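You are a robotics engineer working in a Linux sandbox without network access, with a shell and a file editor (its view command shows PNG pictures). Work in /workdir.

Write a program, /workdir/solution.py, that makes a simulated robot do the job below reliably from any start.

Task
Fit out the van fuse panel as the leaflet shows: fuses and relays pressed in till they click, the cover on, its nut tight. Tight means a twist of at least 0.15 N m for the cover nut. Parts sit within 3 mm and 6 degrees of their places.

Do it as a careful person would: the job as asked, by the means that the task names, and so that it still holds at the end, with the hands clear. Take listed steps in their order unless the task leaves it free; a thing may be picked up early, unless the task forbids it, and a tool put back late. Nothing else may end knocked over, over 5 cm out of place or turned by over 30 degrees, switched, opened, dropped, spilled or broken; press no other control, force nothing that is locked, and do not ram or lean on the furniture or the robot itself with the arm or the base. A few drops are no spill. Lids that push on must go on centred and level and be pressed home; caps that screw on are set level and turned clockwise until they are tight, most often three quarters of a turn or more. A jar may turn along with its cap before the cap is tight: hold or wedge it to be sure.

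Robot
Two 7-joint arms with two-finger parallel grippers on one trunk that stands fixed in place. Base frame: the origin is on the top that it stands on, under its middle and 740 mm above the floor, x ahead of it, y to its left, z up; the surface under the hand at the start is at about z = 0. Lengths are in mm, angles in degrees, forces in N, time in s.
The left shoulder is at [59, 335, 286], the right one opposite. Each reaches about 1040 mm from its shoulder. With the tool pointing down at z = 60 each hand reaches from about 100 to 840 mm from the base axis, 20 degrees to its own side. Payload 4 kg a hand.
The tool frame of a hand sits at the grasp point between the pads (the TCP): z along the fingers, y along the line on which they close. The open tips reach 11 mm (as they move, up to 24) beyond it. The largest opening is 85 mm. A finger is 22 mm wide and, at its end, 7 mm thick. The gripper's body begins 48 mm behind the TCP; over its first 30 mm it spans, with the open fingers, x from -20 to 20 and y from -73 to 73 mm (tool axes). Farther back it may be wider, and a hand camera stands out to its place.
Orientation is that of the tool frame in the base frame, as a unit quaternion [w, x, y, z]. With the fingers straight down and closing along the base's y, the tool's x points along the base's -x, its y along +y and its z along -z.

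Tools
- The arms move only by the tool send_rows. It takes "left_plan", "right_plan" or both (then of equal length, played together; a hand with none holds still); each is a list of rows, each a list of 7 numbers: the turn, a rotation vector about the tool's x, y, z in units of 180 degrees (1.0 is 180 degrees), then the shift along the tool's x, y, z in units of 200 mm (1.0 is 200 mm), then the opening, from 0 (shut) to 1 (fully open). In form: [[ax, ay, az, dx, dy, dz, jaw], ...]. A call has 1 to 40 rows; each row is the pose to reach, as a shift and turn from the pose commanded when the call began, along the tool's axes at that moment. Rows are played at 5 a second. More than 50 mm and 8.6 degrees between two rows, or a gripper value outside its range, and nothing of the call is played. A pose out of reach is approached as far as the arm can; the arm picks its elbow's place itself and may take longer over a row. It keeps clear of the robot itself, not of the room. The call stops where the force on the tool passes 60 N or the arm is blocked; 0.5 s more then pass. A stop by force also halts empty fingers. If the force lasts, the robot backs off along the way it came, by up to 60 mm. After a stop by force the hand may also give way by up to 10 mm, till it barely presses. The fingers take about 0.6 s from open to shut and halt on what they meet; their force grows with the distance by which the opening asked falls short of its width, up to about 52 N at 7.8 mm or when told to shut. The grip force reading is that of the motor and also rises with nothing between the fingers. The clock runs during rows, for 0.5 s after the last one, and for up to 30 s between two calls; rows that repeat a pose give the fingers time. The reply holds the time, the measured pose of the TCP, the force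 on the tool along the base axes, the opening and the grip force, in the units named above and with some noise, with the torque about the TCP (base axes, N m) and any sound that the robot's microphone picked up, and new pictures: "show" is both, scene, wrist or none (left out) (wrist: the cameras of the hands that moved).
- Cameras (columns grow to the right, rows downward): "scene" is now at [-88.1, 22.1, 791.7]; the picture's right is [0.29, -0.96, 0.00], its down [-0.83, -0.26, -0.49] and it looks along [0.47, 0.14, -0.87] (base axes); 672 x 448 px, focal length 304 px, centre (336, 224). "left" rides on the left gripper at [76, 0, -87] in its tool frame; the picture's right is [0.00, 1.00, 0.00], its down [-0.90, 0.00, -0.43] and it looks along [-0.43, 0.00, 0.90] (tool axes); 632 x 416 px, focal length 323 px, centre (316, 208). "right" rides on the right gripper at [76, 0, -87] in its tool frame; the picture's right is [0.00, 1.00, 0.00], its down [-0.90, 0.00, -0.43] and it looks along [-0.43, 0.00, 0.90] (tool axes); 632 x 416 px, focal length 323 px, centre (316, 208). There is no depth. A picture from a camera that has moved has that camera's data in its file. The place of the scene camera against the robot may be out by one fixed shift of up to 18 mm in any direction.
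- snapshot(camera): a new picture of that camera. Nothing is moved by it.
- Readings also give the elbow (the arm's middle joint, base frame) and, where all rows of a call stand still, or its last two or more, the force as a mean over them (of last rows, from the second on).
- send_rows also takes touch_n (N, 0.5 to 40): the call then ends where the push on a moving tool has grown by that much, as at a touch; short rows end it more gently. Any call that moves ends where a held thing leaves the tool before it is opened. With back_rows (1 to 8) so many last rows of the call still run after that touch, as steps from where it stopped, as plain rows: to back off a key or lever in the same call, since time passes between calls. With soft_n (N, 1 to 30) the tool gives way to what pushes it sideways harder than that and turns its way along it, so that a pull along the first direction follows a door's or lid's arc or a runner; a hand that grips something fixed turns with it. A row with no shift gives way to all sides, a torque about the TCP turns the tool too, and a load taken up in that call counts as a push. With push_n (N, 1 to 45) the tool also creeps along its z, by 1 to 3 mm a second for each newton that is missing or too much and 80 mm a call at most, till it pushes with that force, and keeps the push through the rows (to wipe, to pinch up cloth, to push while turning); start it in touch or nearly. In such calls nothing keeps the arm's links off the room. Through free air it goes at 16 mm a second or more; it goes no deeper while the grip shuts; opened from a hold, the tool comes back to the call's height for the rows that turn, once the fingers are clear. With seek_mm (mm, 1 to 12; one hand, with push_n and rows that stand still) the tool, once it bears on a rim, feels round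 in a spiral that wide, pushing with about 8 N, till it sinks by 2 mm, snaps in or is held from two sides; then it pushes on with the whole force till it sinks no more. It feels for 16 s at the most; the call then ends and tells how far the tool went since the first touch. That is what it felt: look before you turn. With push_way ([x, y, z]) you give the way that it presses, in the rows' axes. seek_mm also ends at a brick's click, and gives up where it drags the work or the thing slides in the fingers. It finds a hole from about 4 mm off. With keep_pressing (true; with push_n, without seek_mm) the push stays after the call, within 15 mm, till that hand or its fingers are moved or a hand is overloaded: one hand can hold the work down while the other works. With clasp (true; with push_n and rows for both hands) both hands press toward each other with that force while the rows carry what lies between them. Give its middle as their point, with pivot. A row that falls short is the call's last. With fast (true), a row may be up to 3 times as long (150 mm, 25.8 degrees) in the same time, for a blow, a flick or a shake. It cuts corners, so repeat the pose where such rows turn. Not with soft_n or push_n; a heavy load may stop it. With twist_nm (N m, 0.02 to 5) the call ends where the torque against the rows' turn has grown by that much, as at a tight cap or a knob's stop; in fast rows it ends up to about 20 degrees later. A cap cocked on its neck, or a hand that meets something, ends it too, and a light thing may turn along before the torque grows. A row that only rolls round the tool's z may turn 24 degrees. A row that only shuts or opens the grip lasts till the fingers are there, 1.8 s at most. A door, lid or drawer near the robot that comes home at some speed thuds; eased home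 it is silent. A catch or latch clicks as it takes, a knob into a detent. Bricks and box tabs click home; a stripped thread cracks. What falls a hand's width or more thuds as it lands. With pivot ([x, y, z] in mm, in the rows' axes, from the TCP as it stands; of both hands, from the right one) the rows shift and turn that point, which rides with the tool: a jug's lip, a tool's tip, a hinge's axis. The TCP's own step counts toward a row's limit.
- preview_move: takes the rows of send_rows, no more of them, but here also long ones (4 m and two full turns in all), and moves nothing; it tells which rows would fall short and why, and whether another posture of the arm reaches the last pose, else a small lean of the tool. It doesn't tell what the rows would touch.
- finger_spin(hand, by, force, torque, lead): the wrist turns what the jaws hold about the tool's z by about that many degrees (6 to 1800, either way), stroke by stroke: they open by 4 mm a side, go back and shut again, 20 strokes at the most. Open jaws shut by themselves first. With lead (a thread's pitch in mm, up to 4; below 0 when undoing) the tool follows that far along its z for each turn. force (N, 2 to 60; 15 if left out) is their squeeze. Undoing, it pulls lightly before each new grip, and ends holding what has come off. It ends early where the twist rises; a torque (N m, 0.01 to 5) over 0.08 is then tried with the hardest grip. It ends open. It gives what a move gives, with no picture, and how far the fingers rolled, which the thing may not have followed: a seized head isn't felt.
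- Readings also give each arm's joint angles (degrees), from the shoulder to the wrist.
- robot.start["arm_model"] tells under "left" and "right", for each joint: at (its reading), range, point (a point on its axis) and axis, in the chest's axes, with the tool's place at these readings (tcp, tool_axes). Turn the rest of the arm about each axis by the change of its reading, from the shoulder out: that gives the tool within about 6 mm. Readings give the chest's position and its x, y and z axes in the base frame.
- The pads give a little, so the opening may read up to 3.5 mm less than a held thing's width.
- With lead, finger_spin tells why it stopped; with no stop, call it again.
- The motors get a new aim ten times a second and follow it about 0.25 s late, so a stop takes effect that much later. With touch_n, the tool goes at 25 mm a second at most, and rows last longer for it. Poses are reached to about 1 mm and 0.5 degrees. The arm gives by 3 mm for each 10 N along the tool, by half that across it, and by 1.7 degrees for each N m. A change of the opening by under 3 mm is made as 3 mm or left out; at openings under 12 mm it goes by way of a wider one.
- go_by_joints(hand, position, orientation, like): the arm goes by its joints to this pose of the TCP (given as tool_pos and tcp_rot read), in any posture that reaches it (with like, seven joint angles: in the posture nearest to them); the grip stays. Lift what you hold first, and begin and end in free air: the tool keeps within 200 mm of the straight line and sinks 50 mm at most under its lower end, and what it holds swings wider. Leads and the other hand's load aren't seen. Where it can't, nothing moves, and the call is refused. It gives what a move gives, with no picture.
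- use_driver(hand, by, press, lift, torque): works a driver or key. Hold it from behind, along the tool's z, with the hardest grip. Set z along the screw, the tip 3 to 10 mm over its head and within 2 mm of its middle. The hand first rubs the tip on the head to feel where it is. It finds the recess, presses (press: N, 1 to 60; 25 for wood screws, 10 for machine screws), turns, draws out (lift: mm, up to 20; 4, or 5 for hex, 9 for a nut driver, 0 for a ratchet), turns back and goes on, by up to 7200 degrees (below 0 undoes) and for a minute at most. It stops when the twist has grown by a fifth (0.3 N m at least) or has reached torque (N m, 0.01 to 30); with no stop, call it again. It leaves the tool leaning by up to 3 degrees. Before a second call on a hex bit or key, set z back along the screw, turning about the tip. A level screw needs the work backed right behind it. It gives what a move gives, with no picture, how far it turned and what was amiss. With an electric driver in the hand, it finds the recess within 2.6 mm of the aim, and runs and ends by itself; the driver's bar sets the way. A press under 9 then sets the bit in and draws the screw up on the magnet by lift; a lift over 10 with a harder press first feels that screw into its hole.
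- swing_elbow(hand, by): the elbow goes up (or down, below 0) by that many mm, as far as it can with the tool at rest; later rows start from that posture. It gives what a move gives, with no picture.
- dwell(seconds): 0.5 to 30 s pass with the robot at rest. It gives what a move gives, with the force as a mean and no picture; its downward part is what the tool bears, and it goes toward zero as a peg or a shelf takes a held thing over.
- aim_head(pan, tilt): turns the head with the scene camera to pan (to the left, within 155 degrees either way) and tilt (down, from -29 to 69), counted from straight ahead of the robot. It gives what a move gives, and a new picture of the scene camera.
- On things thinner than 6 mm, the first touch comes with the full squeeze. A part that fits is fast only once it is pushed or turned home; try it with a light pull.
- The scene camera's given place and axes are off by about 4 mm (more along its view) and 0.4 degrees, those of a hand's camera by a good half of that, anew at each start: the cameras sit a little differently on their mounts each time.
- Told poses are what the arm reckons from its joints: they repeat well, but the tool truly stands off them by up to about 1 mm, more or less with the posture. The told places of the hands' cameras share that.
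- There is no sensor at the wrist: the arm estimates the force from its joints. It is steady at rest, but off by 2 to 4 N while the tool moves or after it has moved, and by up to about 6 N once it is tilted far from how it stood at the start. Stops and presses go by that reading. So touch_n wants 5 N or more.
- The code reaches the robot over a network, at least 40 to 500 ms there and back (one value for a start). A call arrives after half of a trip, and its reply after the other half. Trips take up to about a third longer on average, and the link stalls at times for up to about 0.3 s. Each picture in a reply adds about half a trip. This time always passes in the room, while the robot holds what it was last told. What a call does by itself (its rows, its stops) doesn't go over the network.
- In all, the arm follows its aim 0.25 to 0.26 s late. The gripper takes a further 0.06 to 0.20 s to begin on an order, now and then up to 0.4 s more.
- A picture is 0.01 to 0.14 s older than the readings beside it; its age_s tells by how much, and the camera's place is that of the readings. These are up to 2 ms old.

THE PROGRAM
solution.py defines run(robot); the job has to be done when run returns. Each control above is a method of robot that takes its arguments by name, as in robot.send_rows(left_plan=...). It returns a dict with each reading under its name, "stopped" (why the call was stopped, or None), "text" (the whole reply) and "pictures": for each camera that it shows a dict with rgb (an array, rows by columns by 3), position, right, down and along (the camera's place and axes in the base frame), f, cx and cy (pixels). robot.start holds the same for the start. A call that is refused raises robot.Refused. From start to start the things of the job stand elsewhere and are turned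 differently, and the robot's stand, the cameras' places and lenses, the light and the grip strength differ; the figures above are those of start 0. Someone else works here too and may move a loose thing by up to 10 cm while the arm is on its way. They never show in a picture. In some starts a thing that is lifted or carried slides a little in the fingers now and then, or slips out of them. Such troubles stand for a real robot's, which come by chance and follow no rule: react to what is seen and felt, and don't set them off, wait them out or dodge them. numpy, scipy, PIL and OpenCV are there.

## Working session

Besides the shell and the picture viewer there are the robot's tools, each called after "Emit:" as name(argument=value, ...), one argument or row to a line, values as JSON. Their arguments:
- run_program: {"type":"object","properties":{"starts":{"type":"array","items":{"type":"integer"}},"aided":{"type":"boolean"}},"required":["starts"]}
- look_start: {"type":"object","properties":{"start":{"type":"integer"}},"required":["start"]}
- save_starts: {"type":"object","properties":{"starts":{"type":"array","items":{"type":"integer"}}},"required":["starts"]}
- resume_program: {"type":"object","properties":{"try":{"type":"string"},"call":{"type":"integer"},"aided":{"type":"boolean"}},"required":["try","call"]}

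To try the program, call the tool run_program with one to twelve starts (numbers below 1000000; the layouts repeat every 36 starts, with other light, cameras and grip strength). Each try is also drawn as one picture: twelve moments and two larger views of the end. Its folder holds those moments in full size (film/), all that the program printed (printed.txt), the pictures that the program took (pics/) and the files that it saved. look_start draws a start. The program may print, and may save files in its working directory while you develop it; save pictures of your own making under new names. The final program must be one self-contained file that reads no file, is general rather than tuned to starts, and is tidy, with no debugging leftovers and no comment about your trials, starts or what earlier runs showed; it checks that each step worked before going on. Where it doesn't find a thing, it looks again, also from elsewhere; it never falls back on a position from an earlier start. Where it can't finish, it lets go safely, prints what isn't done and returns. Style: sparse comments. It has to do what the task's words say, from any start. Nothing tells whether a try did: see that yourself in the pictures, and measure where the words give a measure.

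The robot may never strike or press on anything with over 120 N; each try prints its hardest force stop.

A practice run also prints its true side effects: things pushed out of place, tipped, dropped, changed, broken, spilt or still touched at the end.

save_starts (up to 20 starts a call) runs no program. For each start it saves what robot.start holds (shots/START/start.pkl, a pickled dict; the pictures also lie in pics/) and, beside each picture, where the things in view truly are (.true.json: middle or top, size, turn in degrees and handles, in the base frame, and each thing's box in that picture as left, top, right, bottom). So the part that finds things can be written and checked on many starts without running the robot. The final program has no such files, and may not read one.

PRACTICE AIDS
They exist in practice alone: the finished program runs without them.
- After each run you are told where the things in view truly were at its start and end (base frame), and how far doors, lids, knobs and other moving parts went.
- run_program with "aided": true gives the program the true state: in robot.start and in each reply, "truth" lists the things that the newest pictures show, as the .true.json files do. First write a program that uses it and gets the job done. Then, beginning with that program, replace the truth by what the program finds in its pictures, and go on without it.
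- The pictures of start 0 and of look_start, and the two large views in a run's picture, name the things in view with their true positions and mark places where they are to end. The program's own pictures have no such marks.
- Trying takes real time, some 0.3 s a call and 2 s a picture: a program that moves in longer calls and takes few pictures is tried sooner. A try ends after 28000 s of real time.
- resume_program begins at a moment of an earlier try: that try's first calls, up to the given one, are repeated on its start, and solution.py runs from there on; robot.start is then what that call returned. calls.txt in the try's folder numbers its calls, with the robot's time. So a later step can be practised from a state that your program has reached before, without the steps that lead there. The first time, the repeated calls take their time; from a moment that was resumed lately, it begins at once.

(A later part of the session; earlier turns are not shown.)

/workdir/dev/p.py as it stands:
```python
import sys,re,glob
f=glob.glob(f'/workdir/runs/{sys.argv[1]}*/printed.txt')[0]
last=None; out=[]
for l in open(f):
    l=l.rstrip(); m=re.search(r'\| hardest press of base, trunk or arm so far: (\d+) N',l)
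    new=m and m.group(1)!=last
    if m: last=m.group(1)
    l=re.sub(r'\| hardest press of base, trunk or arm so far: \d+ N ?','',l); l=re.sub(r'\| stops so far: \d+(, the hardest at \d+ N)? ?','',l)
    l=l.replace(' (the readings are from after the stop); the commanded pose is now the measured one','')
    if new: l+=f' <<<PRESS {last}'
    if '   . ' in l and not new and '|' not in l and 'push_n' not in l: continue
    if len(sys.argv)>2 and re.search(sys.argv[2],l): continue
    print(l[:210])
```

View /workdir/view/a.png

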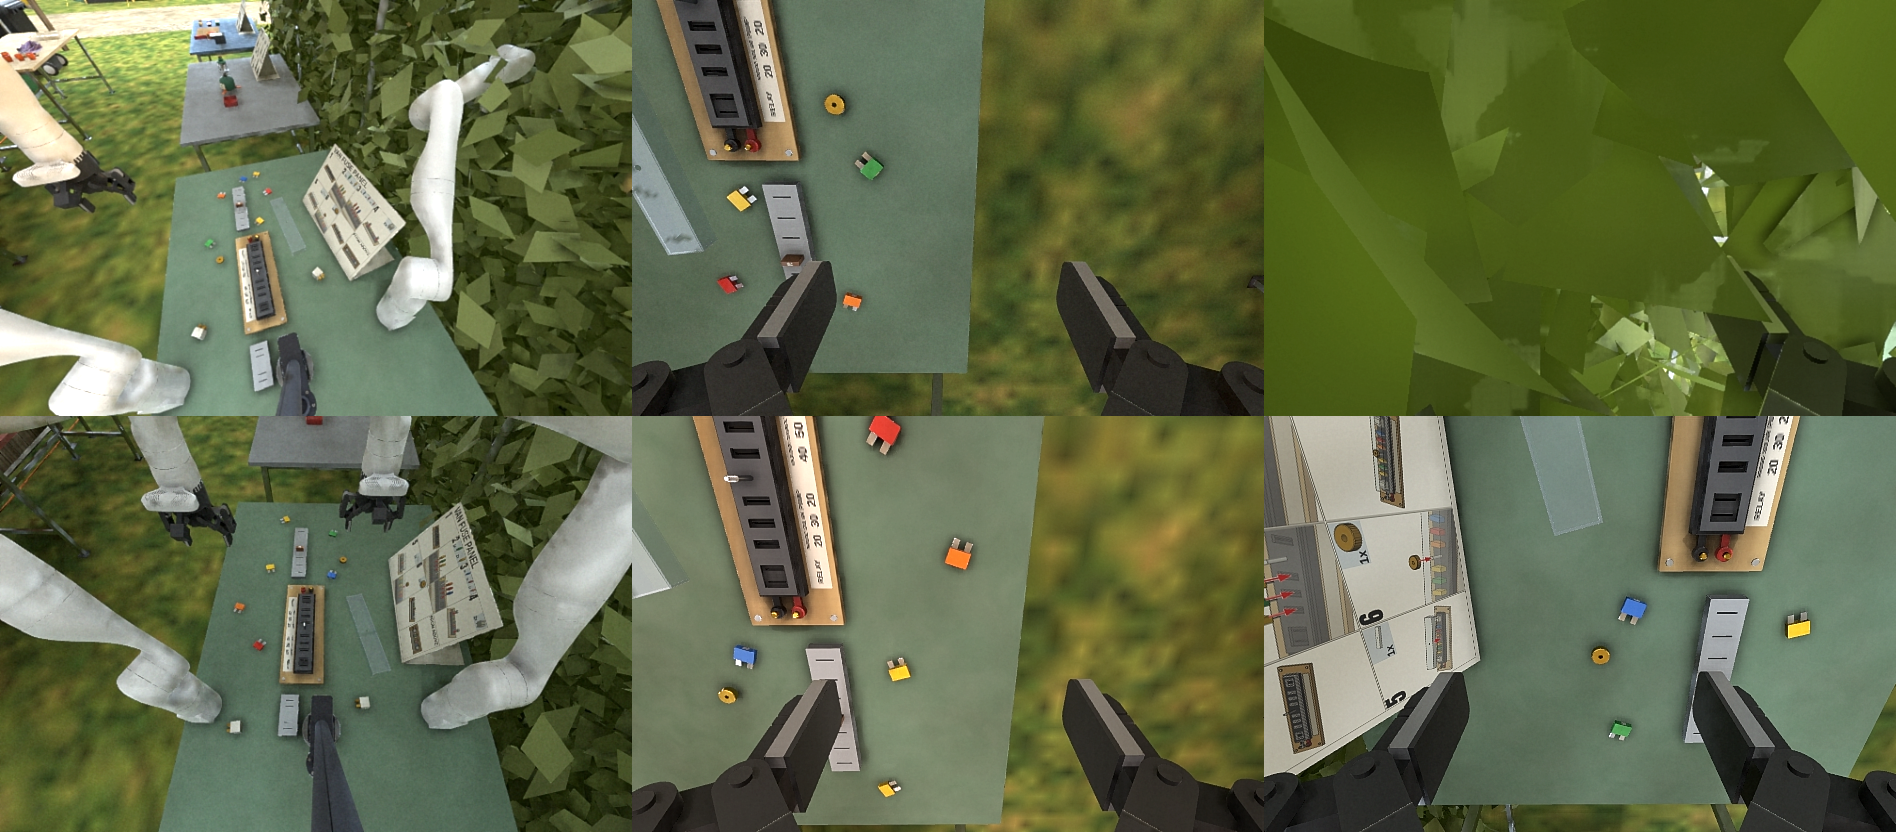

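```bash
cd /workdir; python3 dev/p.py 021_start1 'park|width|look_at|go_by_joints|get through' | awk '/=== FIT relay -112/{f=1} f' | head -62 | cut -c1-200; echo ------; python3 dev/p.py 021_start22 'park|width|look_at|go_by_joints|get through' | awk '/=== FIT relay -112/{f=1} f' | head -90 | cut -c1-200
```

```text
[205 461s] === FIT relay -112
[207 467s] grasp relay left cost 27 tilt 0 open 42 sharp 1.08 fit 0.68 up [1. 0. 0.] [ 272.7  -190.25   14.  ] d [13.2   0.85  0.  ] yaw -179.7
[211 476s] hand_over left
[220 497s] gauge left score 0.46 SLID [ 2.69  0.   -2.79] [-0.   15.22 -0.  ] w 28.1 | vs truth d [ -0.94  -0.59 136.81] yaw 0.1
the relay lies awry in the hand; trying again
[220 497s] hand_over left
[226 517s] gauge left score 0.66 SLID [ 0.64 -0.   -0.52] [ 0.    0.26 -0.  ] w 28.1 | vs truth d [-1.61 -2.5  -0.84] yaw 0.1
[232 535s] insert right
[234 539s] panel_in [-0.62  0.69  0.  ] -0.02
[234 539s] gauge right score 0.69 w 28.1 | vs truth d [0.25 0.05 0.64] yaw -0.1
[236 544s]    . send_rows right {'touch_n': 7} p [195.3 -37.9  76.9] F [-0.7 -0.1  0.8] w 28.1 | stopped in row 8 (right hand): touch
[237 546s]    . send_rows right {'push_n': 15} p [195.8 -37.7  74.8] F [-2.4 -3.2 13.6] w 28.1 
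[238 553s]    . send_rows right {'push_n': 15, 'seek_mm': 4.0} p [194.4 -37.   73.9] F [-0.9 -0.4 -0.6] w 28.1 | the right tool went since the first touch: [-1.2, 0.6, -0.7] | stopped in row 5 (right 
[239 555s]    . send_rows right {'push_n': 33} p [195.  -37.   69.5] F [-2.5 -5.6 31.7] w 28.1 | heard: snap 
[243 562s]    done
[243 562s] === FIT relay 112
[245 567s] grasp relay right cost 62 tilt 30 open 42 sharp 1.61 fit 0.90 up [1. 0. 0.] [ 245.54 -371.18   14.  ] d [ 0.21 -0.27  0.  ] yaw -0.1
[249 576s] hand_over right
[251 580s] gauge right score 0.82 w 28.1 | vs truth d [  0.43  -0.13 136.  ] yaw -6.1
[257 594s] insert left
[262 605s] panel_in [ 0.4  -0.06  0.  ] 0.23
[262 605s] gauge left score 0.65 w 28.1 | vs truth d [-0.05  0.2   0.94] yaw -0.2
[264 609s]    . send_rows left {'touch_n': 7} p [ 194.2 -262.4   77.6] F [-1.7 -0.1  0.2] w 28.1 | stopped in row 8 (left hand): touch
[265 612s]    . send_rows left {'push_n': 15} p [ 194.3 -262.4   74.9] F [-2.2  4.8 14. ] w 28.1 
[266 620s]    . send_rows left {'push_n': 15, 'seek_mm': 4.0} p [ 192.6 -260.4   74. ] F [-1.6  1.   0.2] w 28.1 | the left tool went since the first touch: [-1.7, 2.0, -0.8] | stopped in row 5 (left 
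[267 623s]    . send_rows left {'push_n': 33} p [ 192.5 -260.7   73.3] F [-3.6 13.7 33.3] w 28.1 
[270 627s] PRESS
[272 631s]    . send_rows left {'touch_n': 8} p [ 195.6 -262.3   83.3] F [-1.9  0.7  0.7] w 0.0 | stopped in row 9 (left hand): touch
[273 634s]    . send_rows left {'push_n': 45} p [ 195.9 -265.6   82.4] F [-2.5 13.4 44.5] w 0.0 
[276 639s]    . send_rows left {'touch_n': 8} p [ 194.9 -260.8   83. ] F [-0.8  1.5  2.5] w 0.0 | stopped in row 9 (left hand): touch
[277 642s]    . send_rows left {'push_n': 45} p [ 194.9 -261.1   82.5] F [-2.6 18.7 44.6] w 0.0 
[280 648s]    . send_rows left {'touch_n': 8} p [ 195.  -261.5   82.7] F [-0.3  1.9  1.6] w 0.0 | stopped in row 10 (left hand): touch
[281 650s]    . send_rows left {'push_n': 45} p [ 195.  -261.6   82.2] F [-2.2 19.4 44.9] w 0.0 
the relay doesn't click; trying again
[287 662s] STUDY relay [ 194.13 -262.92   41.37]
[297 686s] STUDY relay [ 190.59 -237.72   25.  ]
[305 705s] STUDY relay [ 192.88 -299.55   25.  ]
[311 722s]        relay [ 193.75 -263.25   45.79] up [ 0.05 -0.07  1.  ] sharp 2.05 fit 0.64 studied True d [-1.25 -0.25  0.29] yaw 0.1
[313 727s] grasp relay left cost 6 tilt 4 open 42 sharp 2.05 fit 0.64 up [ 0.  -0.1  1. ] [ 193.75 -263.25   45.79] d [-1.25 -0.25  0.29] yaw 0.1
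[317 737s] insert left
[319 738s] panel_in [-0.18  0.34  0.  ] -0.0
[319 738s] gauge left score 0.73 w 28.3 | vs truth d [-1.43 -0.16  0.81] yaw -0.0
[321 742s]    . send_rows left {'touch_n': 7} p [ 194.8 -261.2   72.5] F [-0.1  0.5 -0.2] w 28.1 | stopped in row 9 (left hand): touch
[322 744s]    . send_rows left {'push_n': 15} p [ 194.9 -261.5   69.8] F [-0.2  6.8 14.8] w 28.1 
[323 761s]    . send_rows left {'push_n': 15, 'seek_mm': 4.0} p [ 192.3 -256.9   68.1] F [ 3.9 -8.6  5.8] w 28.1 | the left tool went since the first touch: [-2.5, 4.4, -1.5] 
[324 764s]    . send_rows left {'push_n': 33} p [ 192.3 -257.1   67.5] F [ 0.9  0.8 32.8] w 28.1 
[327 768s] PRESS
[329 772s]    . send_rows left {'touch_n': 8} p [ 193.  -266.4   90.6] F [-0.6  0.3  0.2] w 28.1 | stopped in row 6 (left hand): touch
[330 774s]    . send_rows left {'push_n': 45} p [ 196.  -276.1   87.3] F [-0.5  1.6 41.4] w 28.1 
[333 780s]    . send_rows left {'touch_n': 8} p [ 193.2 -264.3   85.9] F [-1.9  0.   0.7] w 28.1 | stopped in row 8 (left hand): touch
[334 782s]    . send_rows left {'push_n': 45} p [ 193.4 -267.8   81.1] F [-5.4 15.1 45.3] w 28.1 
[337 787s]    . send_rows left {'touch_n': 8} p [ 193.2 -267.3   81.2] F [-1.7  1.   0.9] w 28.1 | stopped in row 4 (left hand): touch
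[338 789s]    . send_rows left {'push_n': 45} p [ 193.6 -268.6   80.5] F [-6.  17.3 44.2] w 28.1 
the relay doesn't click; trying again
[345 806s] STUDY relay [ 194.08 -262.34   41.37]
[353 828s] STUDY relay [ 243.2  -298.67   25.  ]
[359 843s] STUDY relay [ 131.86 -303.66   25.  ]
[367 863s] STUDY relay [ 245.58 -189.16   20.  ]
[373 879s] STUDY relay [ 316.88 -292.57   25.  ]
[379 896s] STUDY relay [ 120.51 -121.73   20.  ]
[387 913s] STUDY relay [150.13   9.94  20.  ]
[393 938s] STUDY relay [188.09  16.27  20.  ]
------
[305 719s] === FIT relay -112
[309 727s] grasp relay right cost 71 tilt 30 open 50 sharp 1.59 fit 0.96 up [1. 0. 0.] [ -18.   -447.55   14.  ] d [-0.5   0.35  0.  ] yaw 0.1
[313 737s] hand_over right
[318 746s] gauge right score 0.76 w 36.1 | vs truth d [ 0.18  2.75 -0.42] yaw 0.4
[324 760s] insert left
[329 769s] panel_in [0.25 0.21 0.  ] 0.0
[329 769s] gauge left score 0.77 w 28.0 | vs truth d [-0.89 -0.64  0.74] yaw -0.0
[331 773s]    . send_rows left {'touch_n': 7} p [ 194.7 -138.9   76.9] F [-0.2 -2.4  1.1] w 28.0 | stopped in row 8 (left hand): touch
[332 775s]    . send_rows left {'push_n': 15} p [ 194.9 -139.    74.9] F [-1.2  1.3 13.3] w 28.0 
[333 792s]    . send_rows left {'push_n': 15, 'seek_mm': 4.0} p [ 194.1 -138.7   73.3] F [-0.4 -0.8 11.1] w 28.0 | the left tool went since the first touch: [-0.6, 0.1, -1.6] 
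[334 795s]    . send_rows left {'push_n': 33} p [ 194.4 -138.8   72.8] F [-2.4  5.4 33.2] w 28.0 
[337 799s] PRESS
[339 803s]    . send_rows left {'touch_n': 8} p [ 194.6 -138.7   83.3] F [-0.4 -0.8  1.9] w 0.0 | stopped in row 9 (left hand): touch
[340 806s]    . send_rows left {'push_n': 45} p [ 195.5 -139.2   78.8] F [-5.4 11.6 44.8] w 0.0 | heard: snap 
[342 810s]    done
[342 810s] === FIT relay 112
[347 819s] STUDY relay [ 239.7  -187.67   20.  ]
[353 834s] STUDY relay [ 240.15 -293.01   20.  ]
[359 856s] STUDY relay [ 247.42 -320.49   25.  ]
[366 870s] STUDY relay [201.88 -91.12  20.  ]
[375 890s] STUDY relay [ 134.51 -233.79   25.  ]
[383 907s] STUDY relay [ 120.66 -128.53   20.  ]
[389 925s] STUDY relay [  86.27 -395.22   25.  ]
[400 963s] STUDY relay [  60.91 -578.83   25.  ]
[408 986s]        relay [  58.44 -582.46   13.99] up [-1.   -0.01 -0.  ] sharp 1.61 fit 0.88 studied True d [-0.32 -0.44 -0.01] yaw 0.2
[410 989s] grasp relay right cost 51 tilt 30 open 50 sharp 1.61 fit 0.88 up [-1. -0. -0.] [  58.44 -582.46   13.99] d [-0.32 -0.44 -0.01] yaw 0.2
[414 999s] hand_over right
[417 1011s] hand_over right
[423 1024s] gauge right score 0.76 SLID [-0.19  0.    0.41] [-0.   -0.56  0.  ] w 36.1 | vs truth d [-0.21  3.29 -1.08] yaw 0.4
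[429 1041s] insert left
[434 1055s] panel_in [0.41 0.26 0.  ] -0.0
[434 1055s] gauge left score 0.39 SLID [1.58 0.   1.37] [-0.   -0.09  0.  ] w 28.0 | vs truth d [-0.58 -0.76 -0.23] yaw -0.2
[436 1062s]    . send_rows left {'touch_n': 7} p [ 195.1 -356.8   77.5] F [-0.2 -2.   1.7] w 28.0 | stopped in row 10 (left hand): touch
[437 1064s]    . send_rows left {'push_n': 15} p [ 195.3 -356.8   76.4] F [-0.6  3.3 14.4] w 28.0 
[438 1073s]    . send_rows left {'push_n': 15, 'seek_mm': 4.0} p [ 193.5 -354.    74. ] F [-1.6 -2.6  1.5] w 28.0 | the left tool went since the first touch: [-1.6, 2.7, -2.4] | stopped in row 5 (left
[439 1075s]    . send_rows left {'push_n': 33} p [ 193.9 -356.2   71.8] F [-3.6 11.  32.6] w 28.0 
[442 1080s] PRESS
[444 1084s]    . send_rows left {'touch_n': 8} p [ 193.5 -365.5   85.4] F [-2.1 -0.6  0.3] w 0.0 | stopped in row 10 (left hand): touch
[445 1087s]    . send_rows left {'push_n': 45} p [ 194.5 -367.9   84.2] F [-5.6 19.4 45.7] w 0.0 
[448 1092s]    . send_rows left {'touch_n': 8} p [ 193.1 -363.9   84.4] F [-1.6 -2.1  0. ] w 0.0 | stopped in row 5 (left hand): touch
[449 1094s]    . send_rows left {'push_n': 45} p [ 193.4 -366.1   83.4] F [-6.1 18.9 44.7] w 0.0 
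[452 1099s]    . send_rows left {'touch_n': 8} p [ 193.  -361.9   83.1] F [-1.7 -2.4 -0.4] w 0.0 | stopped in row 5 (left hand): touch
[453 1102s]    . send_rows left {'push_n': 45} p [ 193.2 -363.8   82.4] F [-7.  19.4 45. ] w 0.0 
[455 1105s]    . send_rows left {} p [ 193.1 -361.5   82.3] F [-1.1 -6.3  5.1] w 0.0 | heard: snap 
[456 1107s]    done
[456 1107s] === FIT cover 0
[458 1109s] STUDY cover [ 362.57 -378.7     0.  ]
[466 1128s] grasp cover right cost 22 tilt 30 open 70 sharp 1.08 fit 0.91 up [0. 0. 1.] [ 357.88 -332.68    0.  ] d [ 0.88 -0.68  0.  ] yaw -0.9
[470 1137s] insert right
[475 1145s] panel_in [0. 0. 0.] 0.0
[477 1151s]    . send_rows right {'touch_n': 7} p [ 194.1 -244.2   74.7] F [-0.1  4.1 -0.3] w 56.8 | stopped in row 12 (right hand): touch
[478 1154s]    . send_rows right {'push_n': 8} p [ 194.7 -244.    67.1] F [1.6 3.5 8.9] w 56.3 
[482 1160s]    done
[482 1160s] === FIT nut 0
[484 1164s] grasp nut right cost 12 tilt 15 open 38 sharp 1.58 fit 0.88 up [0. 0. 1.] [238.43  59.72   7.  ] d [ 0.43 -0.28  0.  ] yaw -83.1
[488 1174s] insert right
[490 1179s] LOSE right
[493 1181s]        panel [ 194.49 -250.15   -0.72] up [-0. -0.  1.] sharp 0.32 fit 0.84 no truth
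[493 1181s]        leaflet [ 575.63 -320.35    0.  ] up [0. 0. 1.] sharp 0.39 fit 0.78 no truth
[493 1181s]        fuse holder [159.19  98.98   0.  ] up [0. 0. 1.] sharp 0.42 fit 0.52 d [-0.81 -1.02  0.  ] yaw 0.0
[493 1181s]        relay holder [ 161.78 -504.9     0.  ] up [0. 0. 1.] sharp 0.72 fit 0.69 no truth
[493 1181s]        nut [178.56 -46.33   7.  ] up [0. 0. 1.] sharp 1.05 fit 0.71 d [0.56 0.67 0.  ] yaw -56.2
[493 1181s]        relay [155.69  13.77  14.  ] up [1. 0. 0.] sharp 0.33 fit 0.35 d [-39.31 151.77 -28.5 ] yaw -90.0
[495 1190s] grasp nut right cost 34 tilt 30 open 39 sharp 1.06 fit 0.77 up [0. 0. 1.] [177.9  -46.85   7.  ] d [-0.1   0.15  0.  ] yaw -36.2
[499 1199s] insert right
[501 1202s] panel_in [0.29 0.29 0.  ] -0.02
[501 1202s] gauge right score 0.71 w 24.4 | vs truth d [ 1.11  0.25 -0.49] yaw 89.9
[503 1207s]    . send_rows right {'touch_n': 7} p [ 201.8 -246.7  108.5] F [ 0.5  2.7 -0.5] w 24.4 | stopped in row 7 (right hand): touch
[504 1209s]    . send_rows right {'push_n': 7} p [ 202.2 -246.2   99.9] F [1.1 1.8 0.2] w 24.4 
[508 1215s]    done
[508 1215s] tighten
[512 1225s] panel_in [-0.18  0.56  0.  ] 0.06
[516 1240s]    . finger_spin left {} p [ 194.5 -248.8   97.3] F [-1.5 -2.1  0.6] w 22.7 | fingers rolled: 150.0 | strokes: 2
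the nut isn't tight on the cover; trying again
[519 1245s] tighten
[524 1254s] panel_in [-0.05  0.49  0.  ] 0.02
[528 1268s]    . finger_spin left {} p [ 195.3 -248.8   96.6] F [-0.9 -2.   0.3] w 24.4 | fingers rolled: 150.0 | strokes: 2
[530 1283s]    . finger_spin left {} p [ 193.9 -248.5   97.1] F [-1.2 -2.3  1.6] w 22.7 | fingers rolled: 150.0 | strokes: 2
the nut isn't tight on the cover; trying again
[533 1288s] tighten
[537 1299s] panel_in [-0.04  0.76  0.  ] 0.05
[541 1313s]    . finger_spin left {} p [ 194.8 -249.3   96.6] F [-0.5 -2.   0.2] w 24.4 | fingers rolled: 150.0 | strokes: 2
[543 1328s]    . finger_spin left {} p [ 194.5 -249.2   96.8] F [-1.9 -1.9  1. ] w 24.4 | fingers rolled: 150.0 | strokes: 2
[545 1342s]    . finger_spin left {} p [ 194.6 -249.1   97.2] F [-1.4 -3.   2. ] w 22.7 | fingers rolled: 150.0 | strokes: 2
the nut isn't tight on the cover; trying again
[548 1347s] tighten
[552 1362s] panel_in [0.   0.91 0.  ] -0.03
[556 1376s]    . finger_spin left {} p [ 194.8 -250.2   97.2] F [-2.4 -2.7  0.1] w 24.4 | fingers rolled: 150.0 | strokes: 2
[558 1390s]    . finger_spin left {} p [ 194.4 -249.6   97. ] F [-0.9 -2.6  0.8] w 24.4 | fingers rolled: 150.0 | strokes: 2
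[560 1405s]    . finger_spin left {} p [ 194.1 -250.7   97.1] F [-0.7 -3.3 -0.5] w 22.7 | fingers rolled: 150.0 | strokes: 2
```

```bash
cd /workdir; for r in 021_start1 021_start22; do python3 dev/p.py $r 'park|width|look_at|go_by_joints|get through|^.{5,14}       |STUDY|panel_in|hand_over' | awk '/=== FIT relay -112/{exit} /=== FIT/{f=1} f' | cut -c1-190 | sed 's/send_rows//; s/stopped in row//'; done
```

```text
[20 58s] === FIT yellow fuse -72
[22 73s] grasp yellow fuse right cost 25 tilt 0 open 48 sharp 1.65 fit 0.96 up [1. 0. 0.] [332.5  -79.2    4.45] d [ 0.17 -0.66  0.  ] yaw 0.0
[28 84s] gauge right score 0.69 w 33.6 | vs truth d [ -0.28  -0.85 145.26] yaw -0.3
[34 101s] insert left
[40 112s] gauge left score 0.63 w 28.8 | vs truth d [-1.5  -1.17  0.22] yaw 0.0
[42 117s]    .  left {'touch_n': 7} p [193.3 -78.5  70. ] F [ 0.1 -2.7 -1.1] w 28.8 |  12 (left hand): touch
[43 120s]    .  left {'push_n': 33} p [193.7 -79.6  65.7] F [-2.9  6.2 32.8] w 28.8 | heard: snap
[47 126s]    done
[47 126s] === FIT green fuse -48
[53 140s] grasp green fuse right cost 29 tilt 0 open 48 sharp 1.65 fit 0.87 up [1. 0. 0.] [320.66 177.48   4.45] d [ 0.25 -0.95  0.  ] yaw -0.5
[59 152s] gauge right score 0.75 w 33.6 | vs truth d [ -0.95  -0.94 145.61] yaw 0.1
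[65 165s] insert left
[69 175s] gauge left score 0.70 w 28.8 | vs truth d [-1.24 -1.71  0.42] yaw 0.6
[71 179s]    .  left {'touch_n': 7} p [ 193.5 -102.3   75.2] F [-1.2 -0.1  1.6] w 28.8 |  9 (left hand): touch
[72 181s]    .  left {'push_n': 15} p [ 193.9 -102.2   72. ] F [-0.7  1.8 14.3] w 28.8 |
[73 184s]    .  left {'push_n': 33} p [ 193.7 -103.5   66. ] F [-1.5  7.  32.6] w 28.8 | heard: snap
[77 190s]    done
[77 190s] === FIT yellow fuse -24
[80 201s] grasp yellow fuse right cost 78 tilt 15 open 43 sharp 1.20 fit 0.83 up [1. 0. 0.] [91.43 -0.46  4.45] d [ 0.54 -0.08  0.  ] yaw 0.6
[88 215s] gauge right score 0.65 w 29.2 | vs truth d [ 3.1   1.41 -0.65] yaw -0.3
[94 227s] insert left
[100 239s] gauge left score 0.63 w 8.8 | vs truth d [-1.05 -0.65  0.87] yaw -0.2
[102 244s]    .  left {'touch_n': 7} p [ 194.5 -126.6   73. ] F [-1.1  0.5  2. ] w 8.8 |  10 (left hand): touch
[103 246s]    .  left {'push_n': 33} p [ 194.5 -126.7   67.1] F [-3.9 10.2 33. ] w 8.8 | heard: snap
[107 253s]    done
[107 253s] === FIT orange fuse 24
[123 290s] grasp orange fuse right cost 38 tilt 0 open 43 sharp 1.64 fit 0.89 up [1. 0. 0.] [288.9  273.6    4.45] d [0.23 0.06 0.  ] yaw 0.1
[129 304s] gauge right score 0.70 w 28.8 | vs truth d [  0.19  -0.67 145.4 ] yaw 0.1
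[135 316s] insert left
[141 326s] gauge left score 0.68 w 8.8 | vs truth d [-2.15 -0.35  0.67] yaw 0.1
[143 330s]    .  left {'touch_n': 7} p [ 194.2 -174.3   80. ] F [-1.6  0.6 -0.2] w 8.8 |  7 (left hand): touch
[144 332s]    .  left {'push_n': 15} p [ 193.7 -174.8   72.5] F [-1.2  4.4 15. ] w 8.8 
[145 334s]    .  left {'push_n': 33} p [ 193.5 -174.8   67.3] F [-2.3  9.3 33. ] w 8.8 | heard: snap 
[149 341s]    done
[149 341s] === FIT red fuse 48
[153 352s] grasp red fuse right cost 30 tilt 0 open 48 sharp 1.65 fit 0.92 up [1. 0. 0.] [351.17  -6.16   4.45] d [-0.66 -0.09  0.  ] yaw -0.3
[159 365s] gauge right score 0.69 w 33.6 | vs truth d [ -0.88  -1.21 145.68] yaw -0.2
[165 378s] insert left
[170 385s] gauge left score 0.65 w 28.8 | vs truth d [-1.   -0.87  0.32] yaw -0.3
[172 389s]    .  left {'touch_n': 7} p [ 195.  -199.5   74.7] F [-1.4  1.   0.6] w 28.8 |  9 (left hand): touch
[173 392s]    .  left {'push_n': 15} p [ 194.7 -199.6   71.5] F [-1.8  5.5 15. ] w 28.8 
[174 394s]    .  left {'push_n': 33} p [ 194.6 -200.2   65.9] F [-1.9 10.1 33.5] w 28.8 | heard: snap 
[178 400s]    done
[178 400s] === FIT blue fuse 72
[182 412s] grasp blue fuse right cost 31 tilt 0 open 48 sharp 1.64 fit 0.96 up [1. 0. 0.] [234.94 185.81   4.45] d [ 0.12 -0.22  0.  ] yaw 0.0
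[188 427s] gauge right score 0.73 w 33.6 | vs truth d [ -0.8   -0.57 146.01] yaw -0.0
[194 440s] insert left
[197 445s] gauge left score 0.67 w 28.8 | vs truth d [-0.41 -0.86  0.02] yaw -0.2
[199 450s]    .  left {'touch_n': 7} p [ 194.9 -222.9   74.5] F [-0.1  0.5  0.3] w 28.8 |  10 (left hand): touch
[200 452s]    .  left {'push_n': 15} p [ 195.1 -223.3   71.1] F [-0.4  5.4 14.3] w 28.8 
[201 454s]    .  left {'push_n': 33} p [ 194.7 -224.1   65.7] F [-2.2  9.5 32.3] w 28.8 | heard: snap 
[205 461s]    done
[18 41s] === FIT yellow fuse -72
[35 83s] grasp yellow fuse left cost 8 tilt 7 open 23 sharp 1.69 fit 0.69 up [ 0.1 -0.   1. ] [131.59 -59.75  21.78] d [ 0.59 -0.75 -1.57] yaw -2.6
[39 94s] insert left
[41 96s] gauge left score 0.74 w 8.7 | vs truth d [ 0.32  0.24 -0.85] yaw -0.0
[43 100s]    .  left {'touch_n': 7} p [ 195.8 -178.1   64.3] F [ 0.9 -2.7 -2. ] w 8.7 |  10 (left hand): touch
[44 103s]    .  left {'push_n': 33} p [ 195.8 -178.2   58.4] F [-2.   9.8 31.8] w 8.7 | heard: snap 
[48 110s]    done
[48 110s] === FIT green fuse -48
[51 118s] grasp green fuse right cost 28 tilt 0 open 48 sharp 1.58 fit 0.95 up [1. 0. 0.] [326.69  58.71   4.45] d [ 0.18 -0.46  0.  ] yaw -0.2
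[57 131s] gauge right score 0.72 w 33.6 | vs truth d [ -0.25  -1.5  145.33] yaw -0.7
[63 144s] insert left
[66 156s] LOSE left
[82 194s] grasp green fuse left cost 95 tilt 15 open 23 sharp 1.71 fit 0.78 up [-0.  1. -0.] [427.13 169.8   14.04] d [-9.2  -0.55  9.59] yaw -90.2
[88 209s] gauge left score 0.74 w 8.7 | vs truth d [-2.04 -3.05 -0.36] yaw 0.7
[92 215s] gauge left score 0.72 SLID [ 3.52 -0.   -4.58] [-0.   -2.18  0.  ] w 8.7 | vs truth d [-0.25  0.23  3.47] yaw 0.7
[98 228s] gauge left score 0.78 SLID [-2.41 -0.    3.79] [-0.    2.56  0.  ] w 8.7 | vs truth d [-1.76 -2.43  0.35] yaw 0.4
[104 243s] insert right
[106 248s] gauge right score 0.70 w 28.8 | vs truth d [-0.56 -0.3   1.46] yaw 0.2
[108 252s]    .  right {'touch_n': 7} p [ 194.6 -198.8   72.9] F [1.1 2.5 0. ] w 28.8 |  10 (right hand): touch
[109 255s]    .  right {'push_n': 33} p [ 194.9 -198.1   67.7] F [ 0.   1.2 31.7] w 28.8 | heard: snap 
[113 262s]    done
[113 262s] === FIT yellow fuse -24
[115 265s] grasp yellow fuse right cost 29 tilt 0 open 48 sharp 1.59 fit 0.97 up [1. 0. 0.] [304.62 121.2    4.45] d [-0.66 -0.05  0.  ] yaw 0.1
[121 278s] gauge right score 0.73 w 33.6 | vs truth d [  0.29   0.02 145.7 ] yaw 0.1
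[127 289s] insert left
[132 300s] gauge left score 0.28 SLID [ 5.95  0.   -4.48] [ 0.   -4.09  0.  ] w 28.8 | vs truth d [-0.05  7.48  7.92] yaw -0.2
[134 305s]    .  left {'touch_n': 7} p [ 194.6 -233.1   82.4] F [ 0.2 -1.2  1.2] w 28.8 |  4 (left hand): touch
[135 307s]    .  left {'push_n': 15} p [ 194.7 -233.3   82.3] F [-0.2  3.1 14.4] w 28.8 
[136 313s]    .  left {'push_n': 15, 'seek_mm': 4.0} p [ 194.  -228.1   74. ] F [-0.2 -1.4  1. ] w 28.8 | the left tool went since the first touch: [-0.6, 5.1, -8.2] | stopped in ro
the yellow fuse didn't go home; trying again
[137 316s] insert left
[140 327s] gauge left score 0.55 SLID [ 0.54  0.   -0.42] [-0.    1.66 -0.  ] w 28.8 | vs truth d [ 0.1  -5.93  9.14] yaw -0.0
[142 332s]    .  left {'touch_n': 7} p [ 195.  -219.    82.1] F [-1.8 -1.7  2.7] w 28.8 |  4 (left hand): touch
[143 334s]    .  left {'push_n': 15} p [ 195.  -219.3   82.1] F [-1.7  1.9 14.9] w 28.8 
[144 341s]    .  left {'push_n': 15, 'seek_mm': 5.5} p [ 194.2 -220.4   74.9] F [ 0.7 -1.5  2.2] w 28.8 | the left tool went since the first touch: [-1.0, -1.3, -7.0] | stopped in r
the yellow fuse didn't go home; trying again
[145 344s] insert left
[149 348s] gauge left score 0.46 SLID [-1.51  0.    2.58] [-0.   4.7  0. ] w 28.8 | vs truth d [ 0.12 -5.13  6.55] yaw -0.2
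[151 353s]    .  left {'touch_n': 7} p [ 194.9 -223.1   81.9] F [ 0.  -2.   2.6] w 28.8 |  5 (left hand): touch
[152 356s]    .  left {'push_n': 15} p [ 195.1 -224.5   74.4] F [ 0.4 -0.1 14.1] w 28.8 
[153 372s]    .  left {'push_n': 15, 'seek_mm': 7.0} p [ 194.5 -224.2   72. ] F [ -2.9 -10.5   7.5] w 28.8 | the left tool went since the first touch: [-0.7, 0.3, -2.4] 
[154 375s]    .  left {'push_n': 33} p [ 195.2 -225.7   67.5] F [-2.5 -4.  33.1] w 28.8 | heard: snap 
[158 381s]    done
[158 381s] === FIT orange fuse 24
[162 391s] grasp orange fuse right cost 29 tilt 0 open 48 sharp 1.59 fit 0.99 up [1. 0. 0.] [ 356.33 -136.12    4.45] d [ 0.54 -0.44  0.  ] yaw 0.2
[168 406s] gauge right score 0.71 w 33.6 | vs truth d [-0.05  3.12 -0.11] yaw -0.0
[174 420s] insert left
[178 432s] gauge left score 0.57 SLID [0.84 0.   1.51] [ 0.   -0.59  0.  ] w 28.8 | vs truth d [ 0.   -0.97 -0.99] yaw 0.2
[180 438s]    .  left {'touch_n': 7} p [ 195.3 -273.5   74.8] F [-1.2 -2.1  1.3] w 28.8 |  11 (left hand): touch
[181 440s]    .  left {'push_n': 33} p [ 195.1 -276.    68.7] F [-2.2  8.1 33.5] w 28.8 
[184 445s] PRESS
[186 449s]    .  left {'touch_n': 8} p [ 195.2 -274.8   77.8] F [-1.4 -0.6  2.3] w 0.0 |  10 (left hand): touch
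[187 452s]    .  left {'push_n': 45} p [ 195.4 -277.5   74.8] F [-3.3 12.3 45.6] w 0.0 | heard: snap 
[189 456s]    done
[189 456s] === FIT red fuse 48
[194 469s] grasp red fuse right cost 29 tilt 0 open 48 sharp 1.59 fit 0.91 up [1. 0. 0.] [286.98 284.58   4.45] d [-0.47  0.31  0.  ] yaw 0.4
[200 483s] gauge right score 0.80 w 33.6 | vs truth d [ -0.46   0.41 145.53] yaw 5.1
[206 496s] insert left
[212 508s] gauge left score 0.72 w 28.8 | vs truth d [-0.21 -0.16 -0.78] yaw 0.1
[214 512s]    .  left {'touch_n': 7} p [ 194.8 -297.9   74.1] F [ 0.5 -1.7  1.2] w 28.8 |  10 (left hand): touch
[215 515s]    .  left {'push_n': 33} p [ 195.3 -299.4   64.9] F [-2.7 10.5 32.3] w 28.8 | heard: snap 
[219 522s]    done
[219 522s] === FIT blue fuse 72
[224 532s] grasp blue fuse right cost 98 tilt 0 open 35 sharp 1.57 fit 0.88 up [1. 0. 0.] [229.71 -30.74   4.45] d [ 0.22 -0.23  0.  ] yaw -0.1
[230 545s] gauge right score 0.79 w 28.8 | vs truth d [ -0.18  -0.46 145.92] yaw -0.2
[236 559s] insert left
[241 575s] LOSE left
[246 581s] grasp blue fuse left cost 75 tilt 0 open 43 sharp 1.61 fit 0.91 up [1. 0. 0.] [ 288.81 -316.85    4.45] d [ 0.15 -0.97  0.  ] yaw -1.8
[252 594s] gauge left score 0.76 w 28.8 | vs truth d [  0.9    0.23 145.69] yaw 0.0
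[258 611s] insert right
the blue fuse isn't seen in the hand; trying again
[261 617s] insert right
the blue fuse isn't seen in the hand; trying again
[263 621s] insert right
the blue fuse isn't seen in the hand; trying again
[266 628s] PUT_DOWN right
[279 663s] grasp blue fuse right cost 35 tilt 0 open 48 sharp 1.59 fit 0.94 up [1. 0. 0.] [342.79 -90.3    4.45] d [-0.62 -0.1   0.  ] yaw 1.0
[286 676s] gauge right score 0.72 w 33.6 | vs truth d [ 0.24  3.44 -1.12] yaw -0.3
[292 690s] insert left
[298 705s] gauge left score 0.69 w 28.8 | vs truth d [-0.41 -0.24 -0.18] yaw 0.0
[300 710s]    .  left {'touch_n': 7} p [ 195.1 -321.9   71.8] F [-1.2 -3.   2.1] w 28.8 |  10 (left hand): touch
[301 712s]    .  left {'push_n': 33} p [ 195.2 -323.2   65.2] F [-4.9 11.4 32.8] w 28.8 | heard: snap 
[305 719s]    doneException ignored on flushing sys.stdout:
BrokenPipeError: [Errno 32] Broken pipe
```

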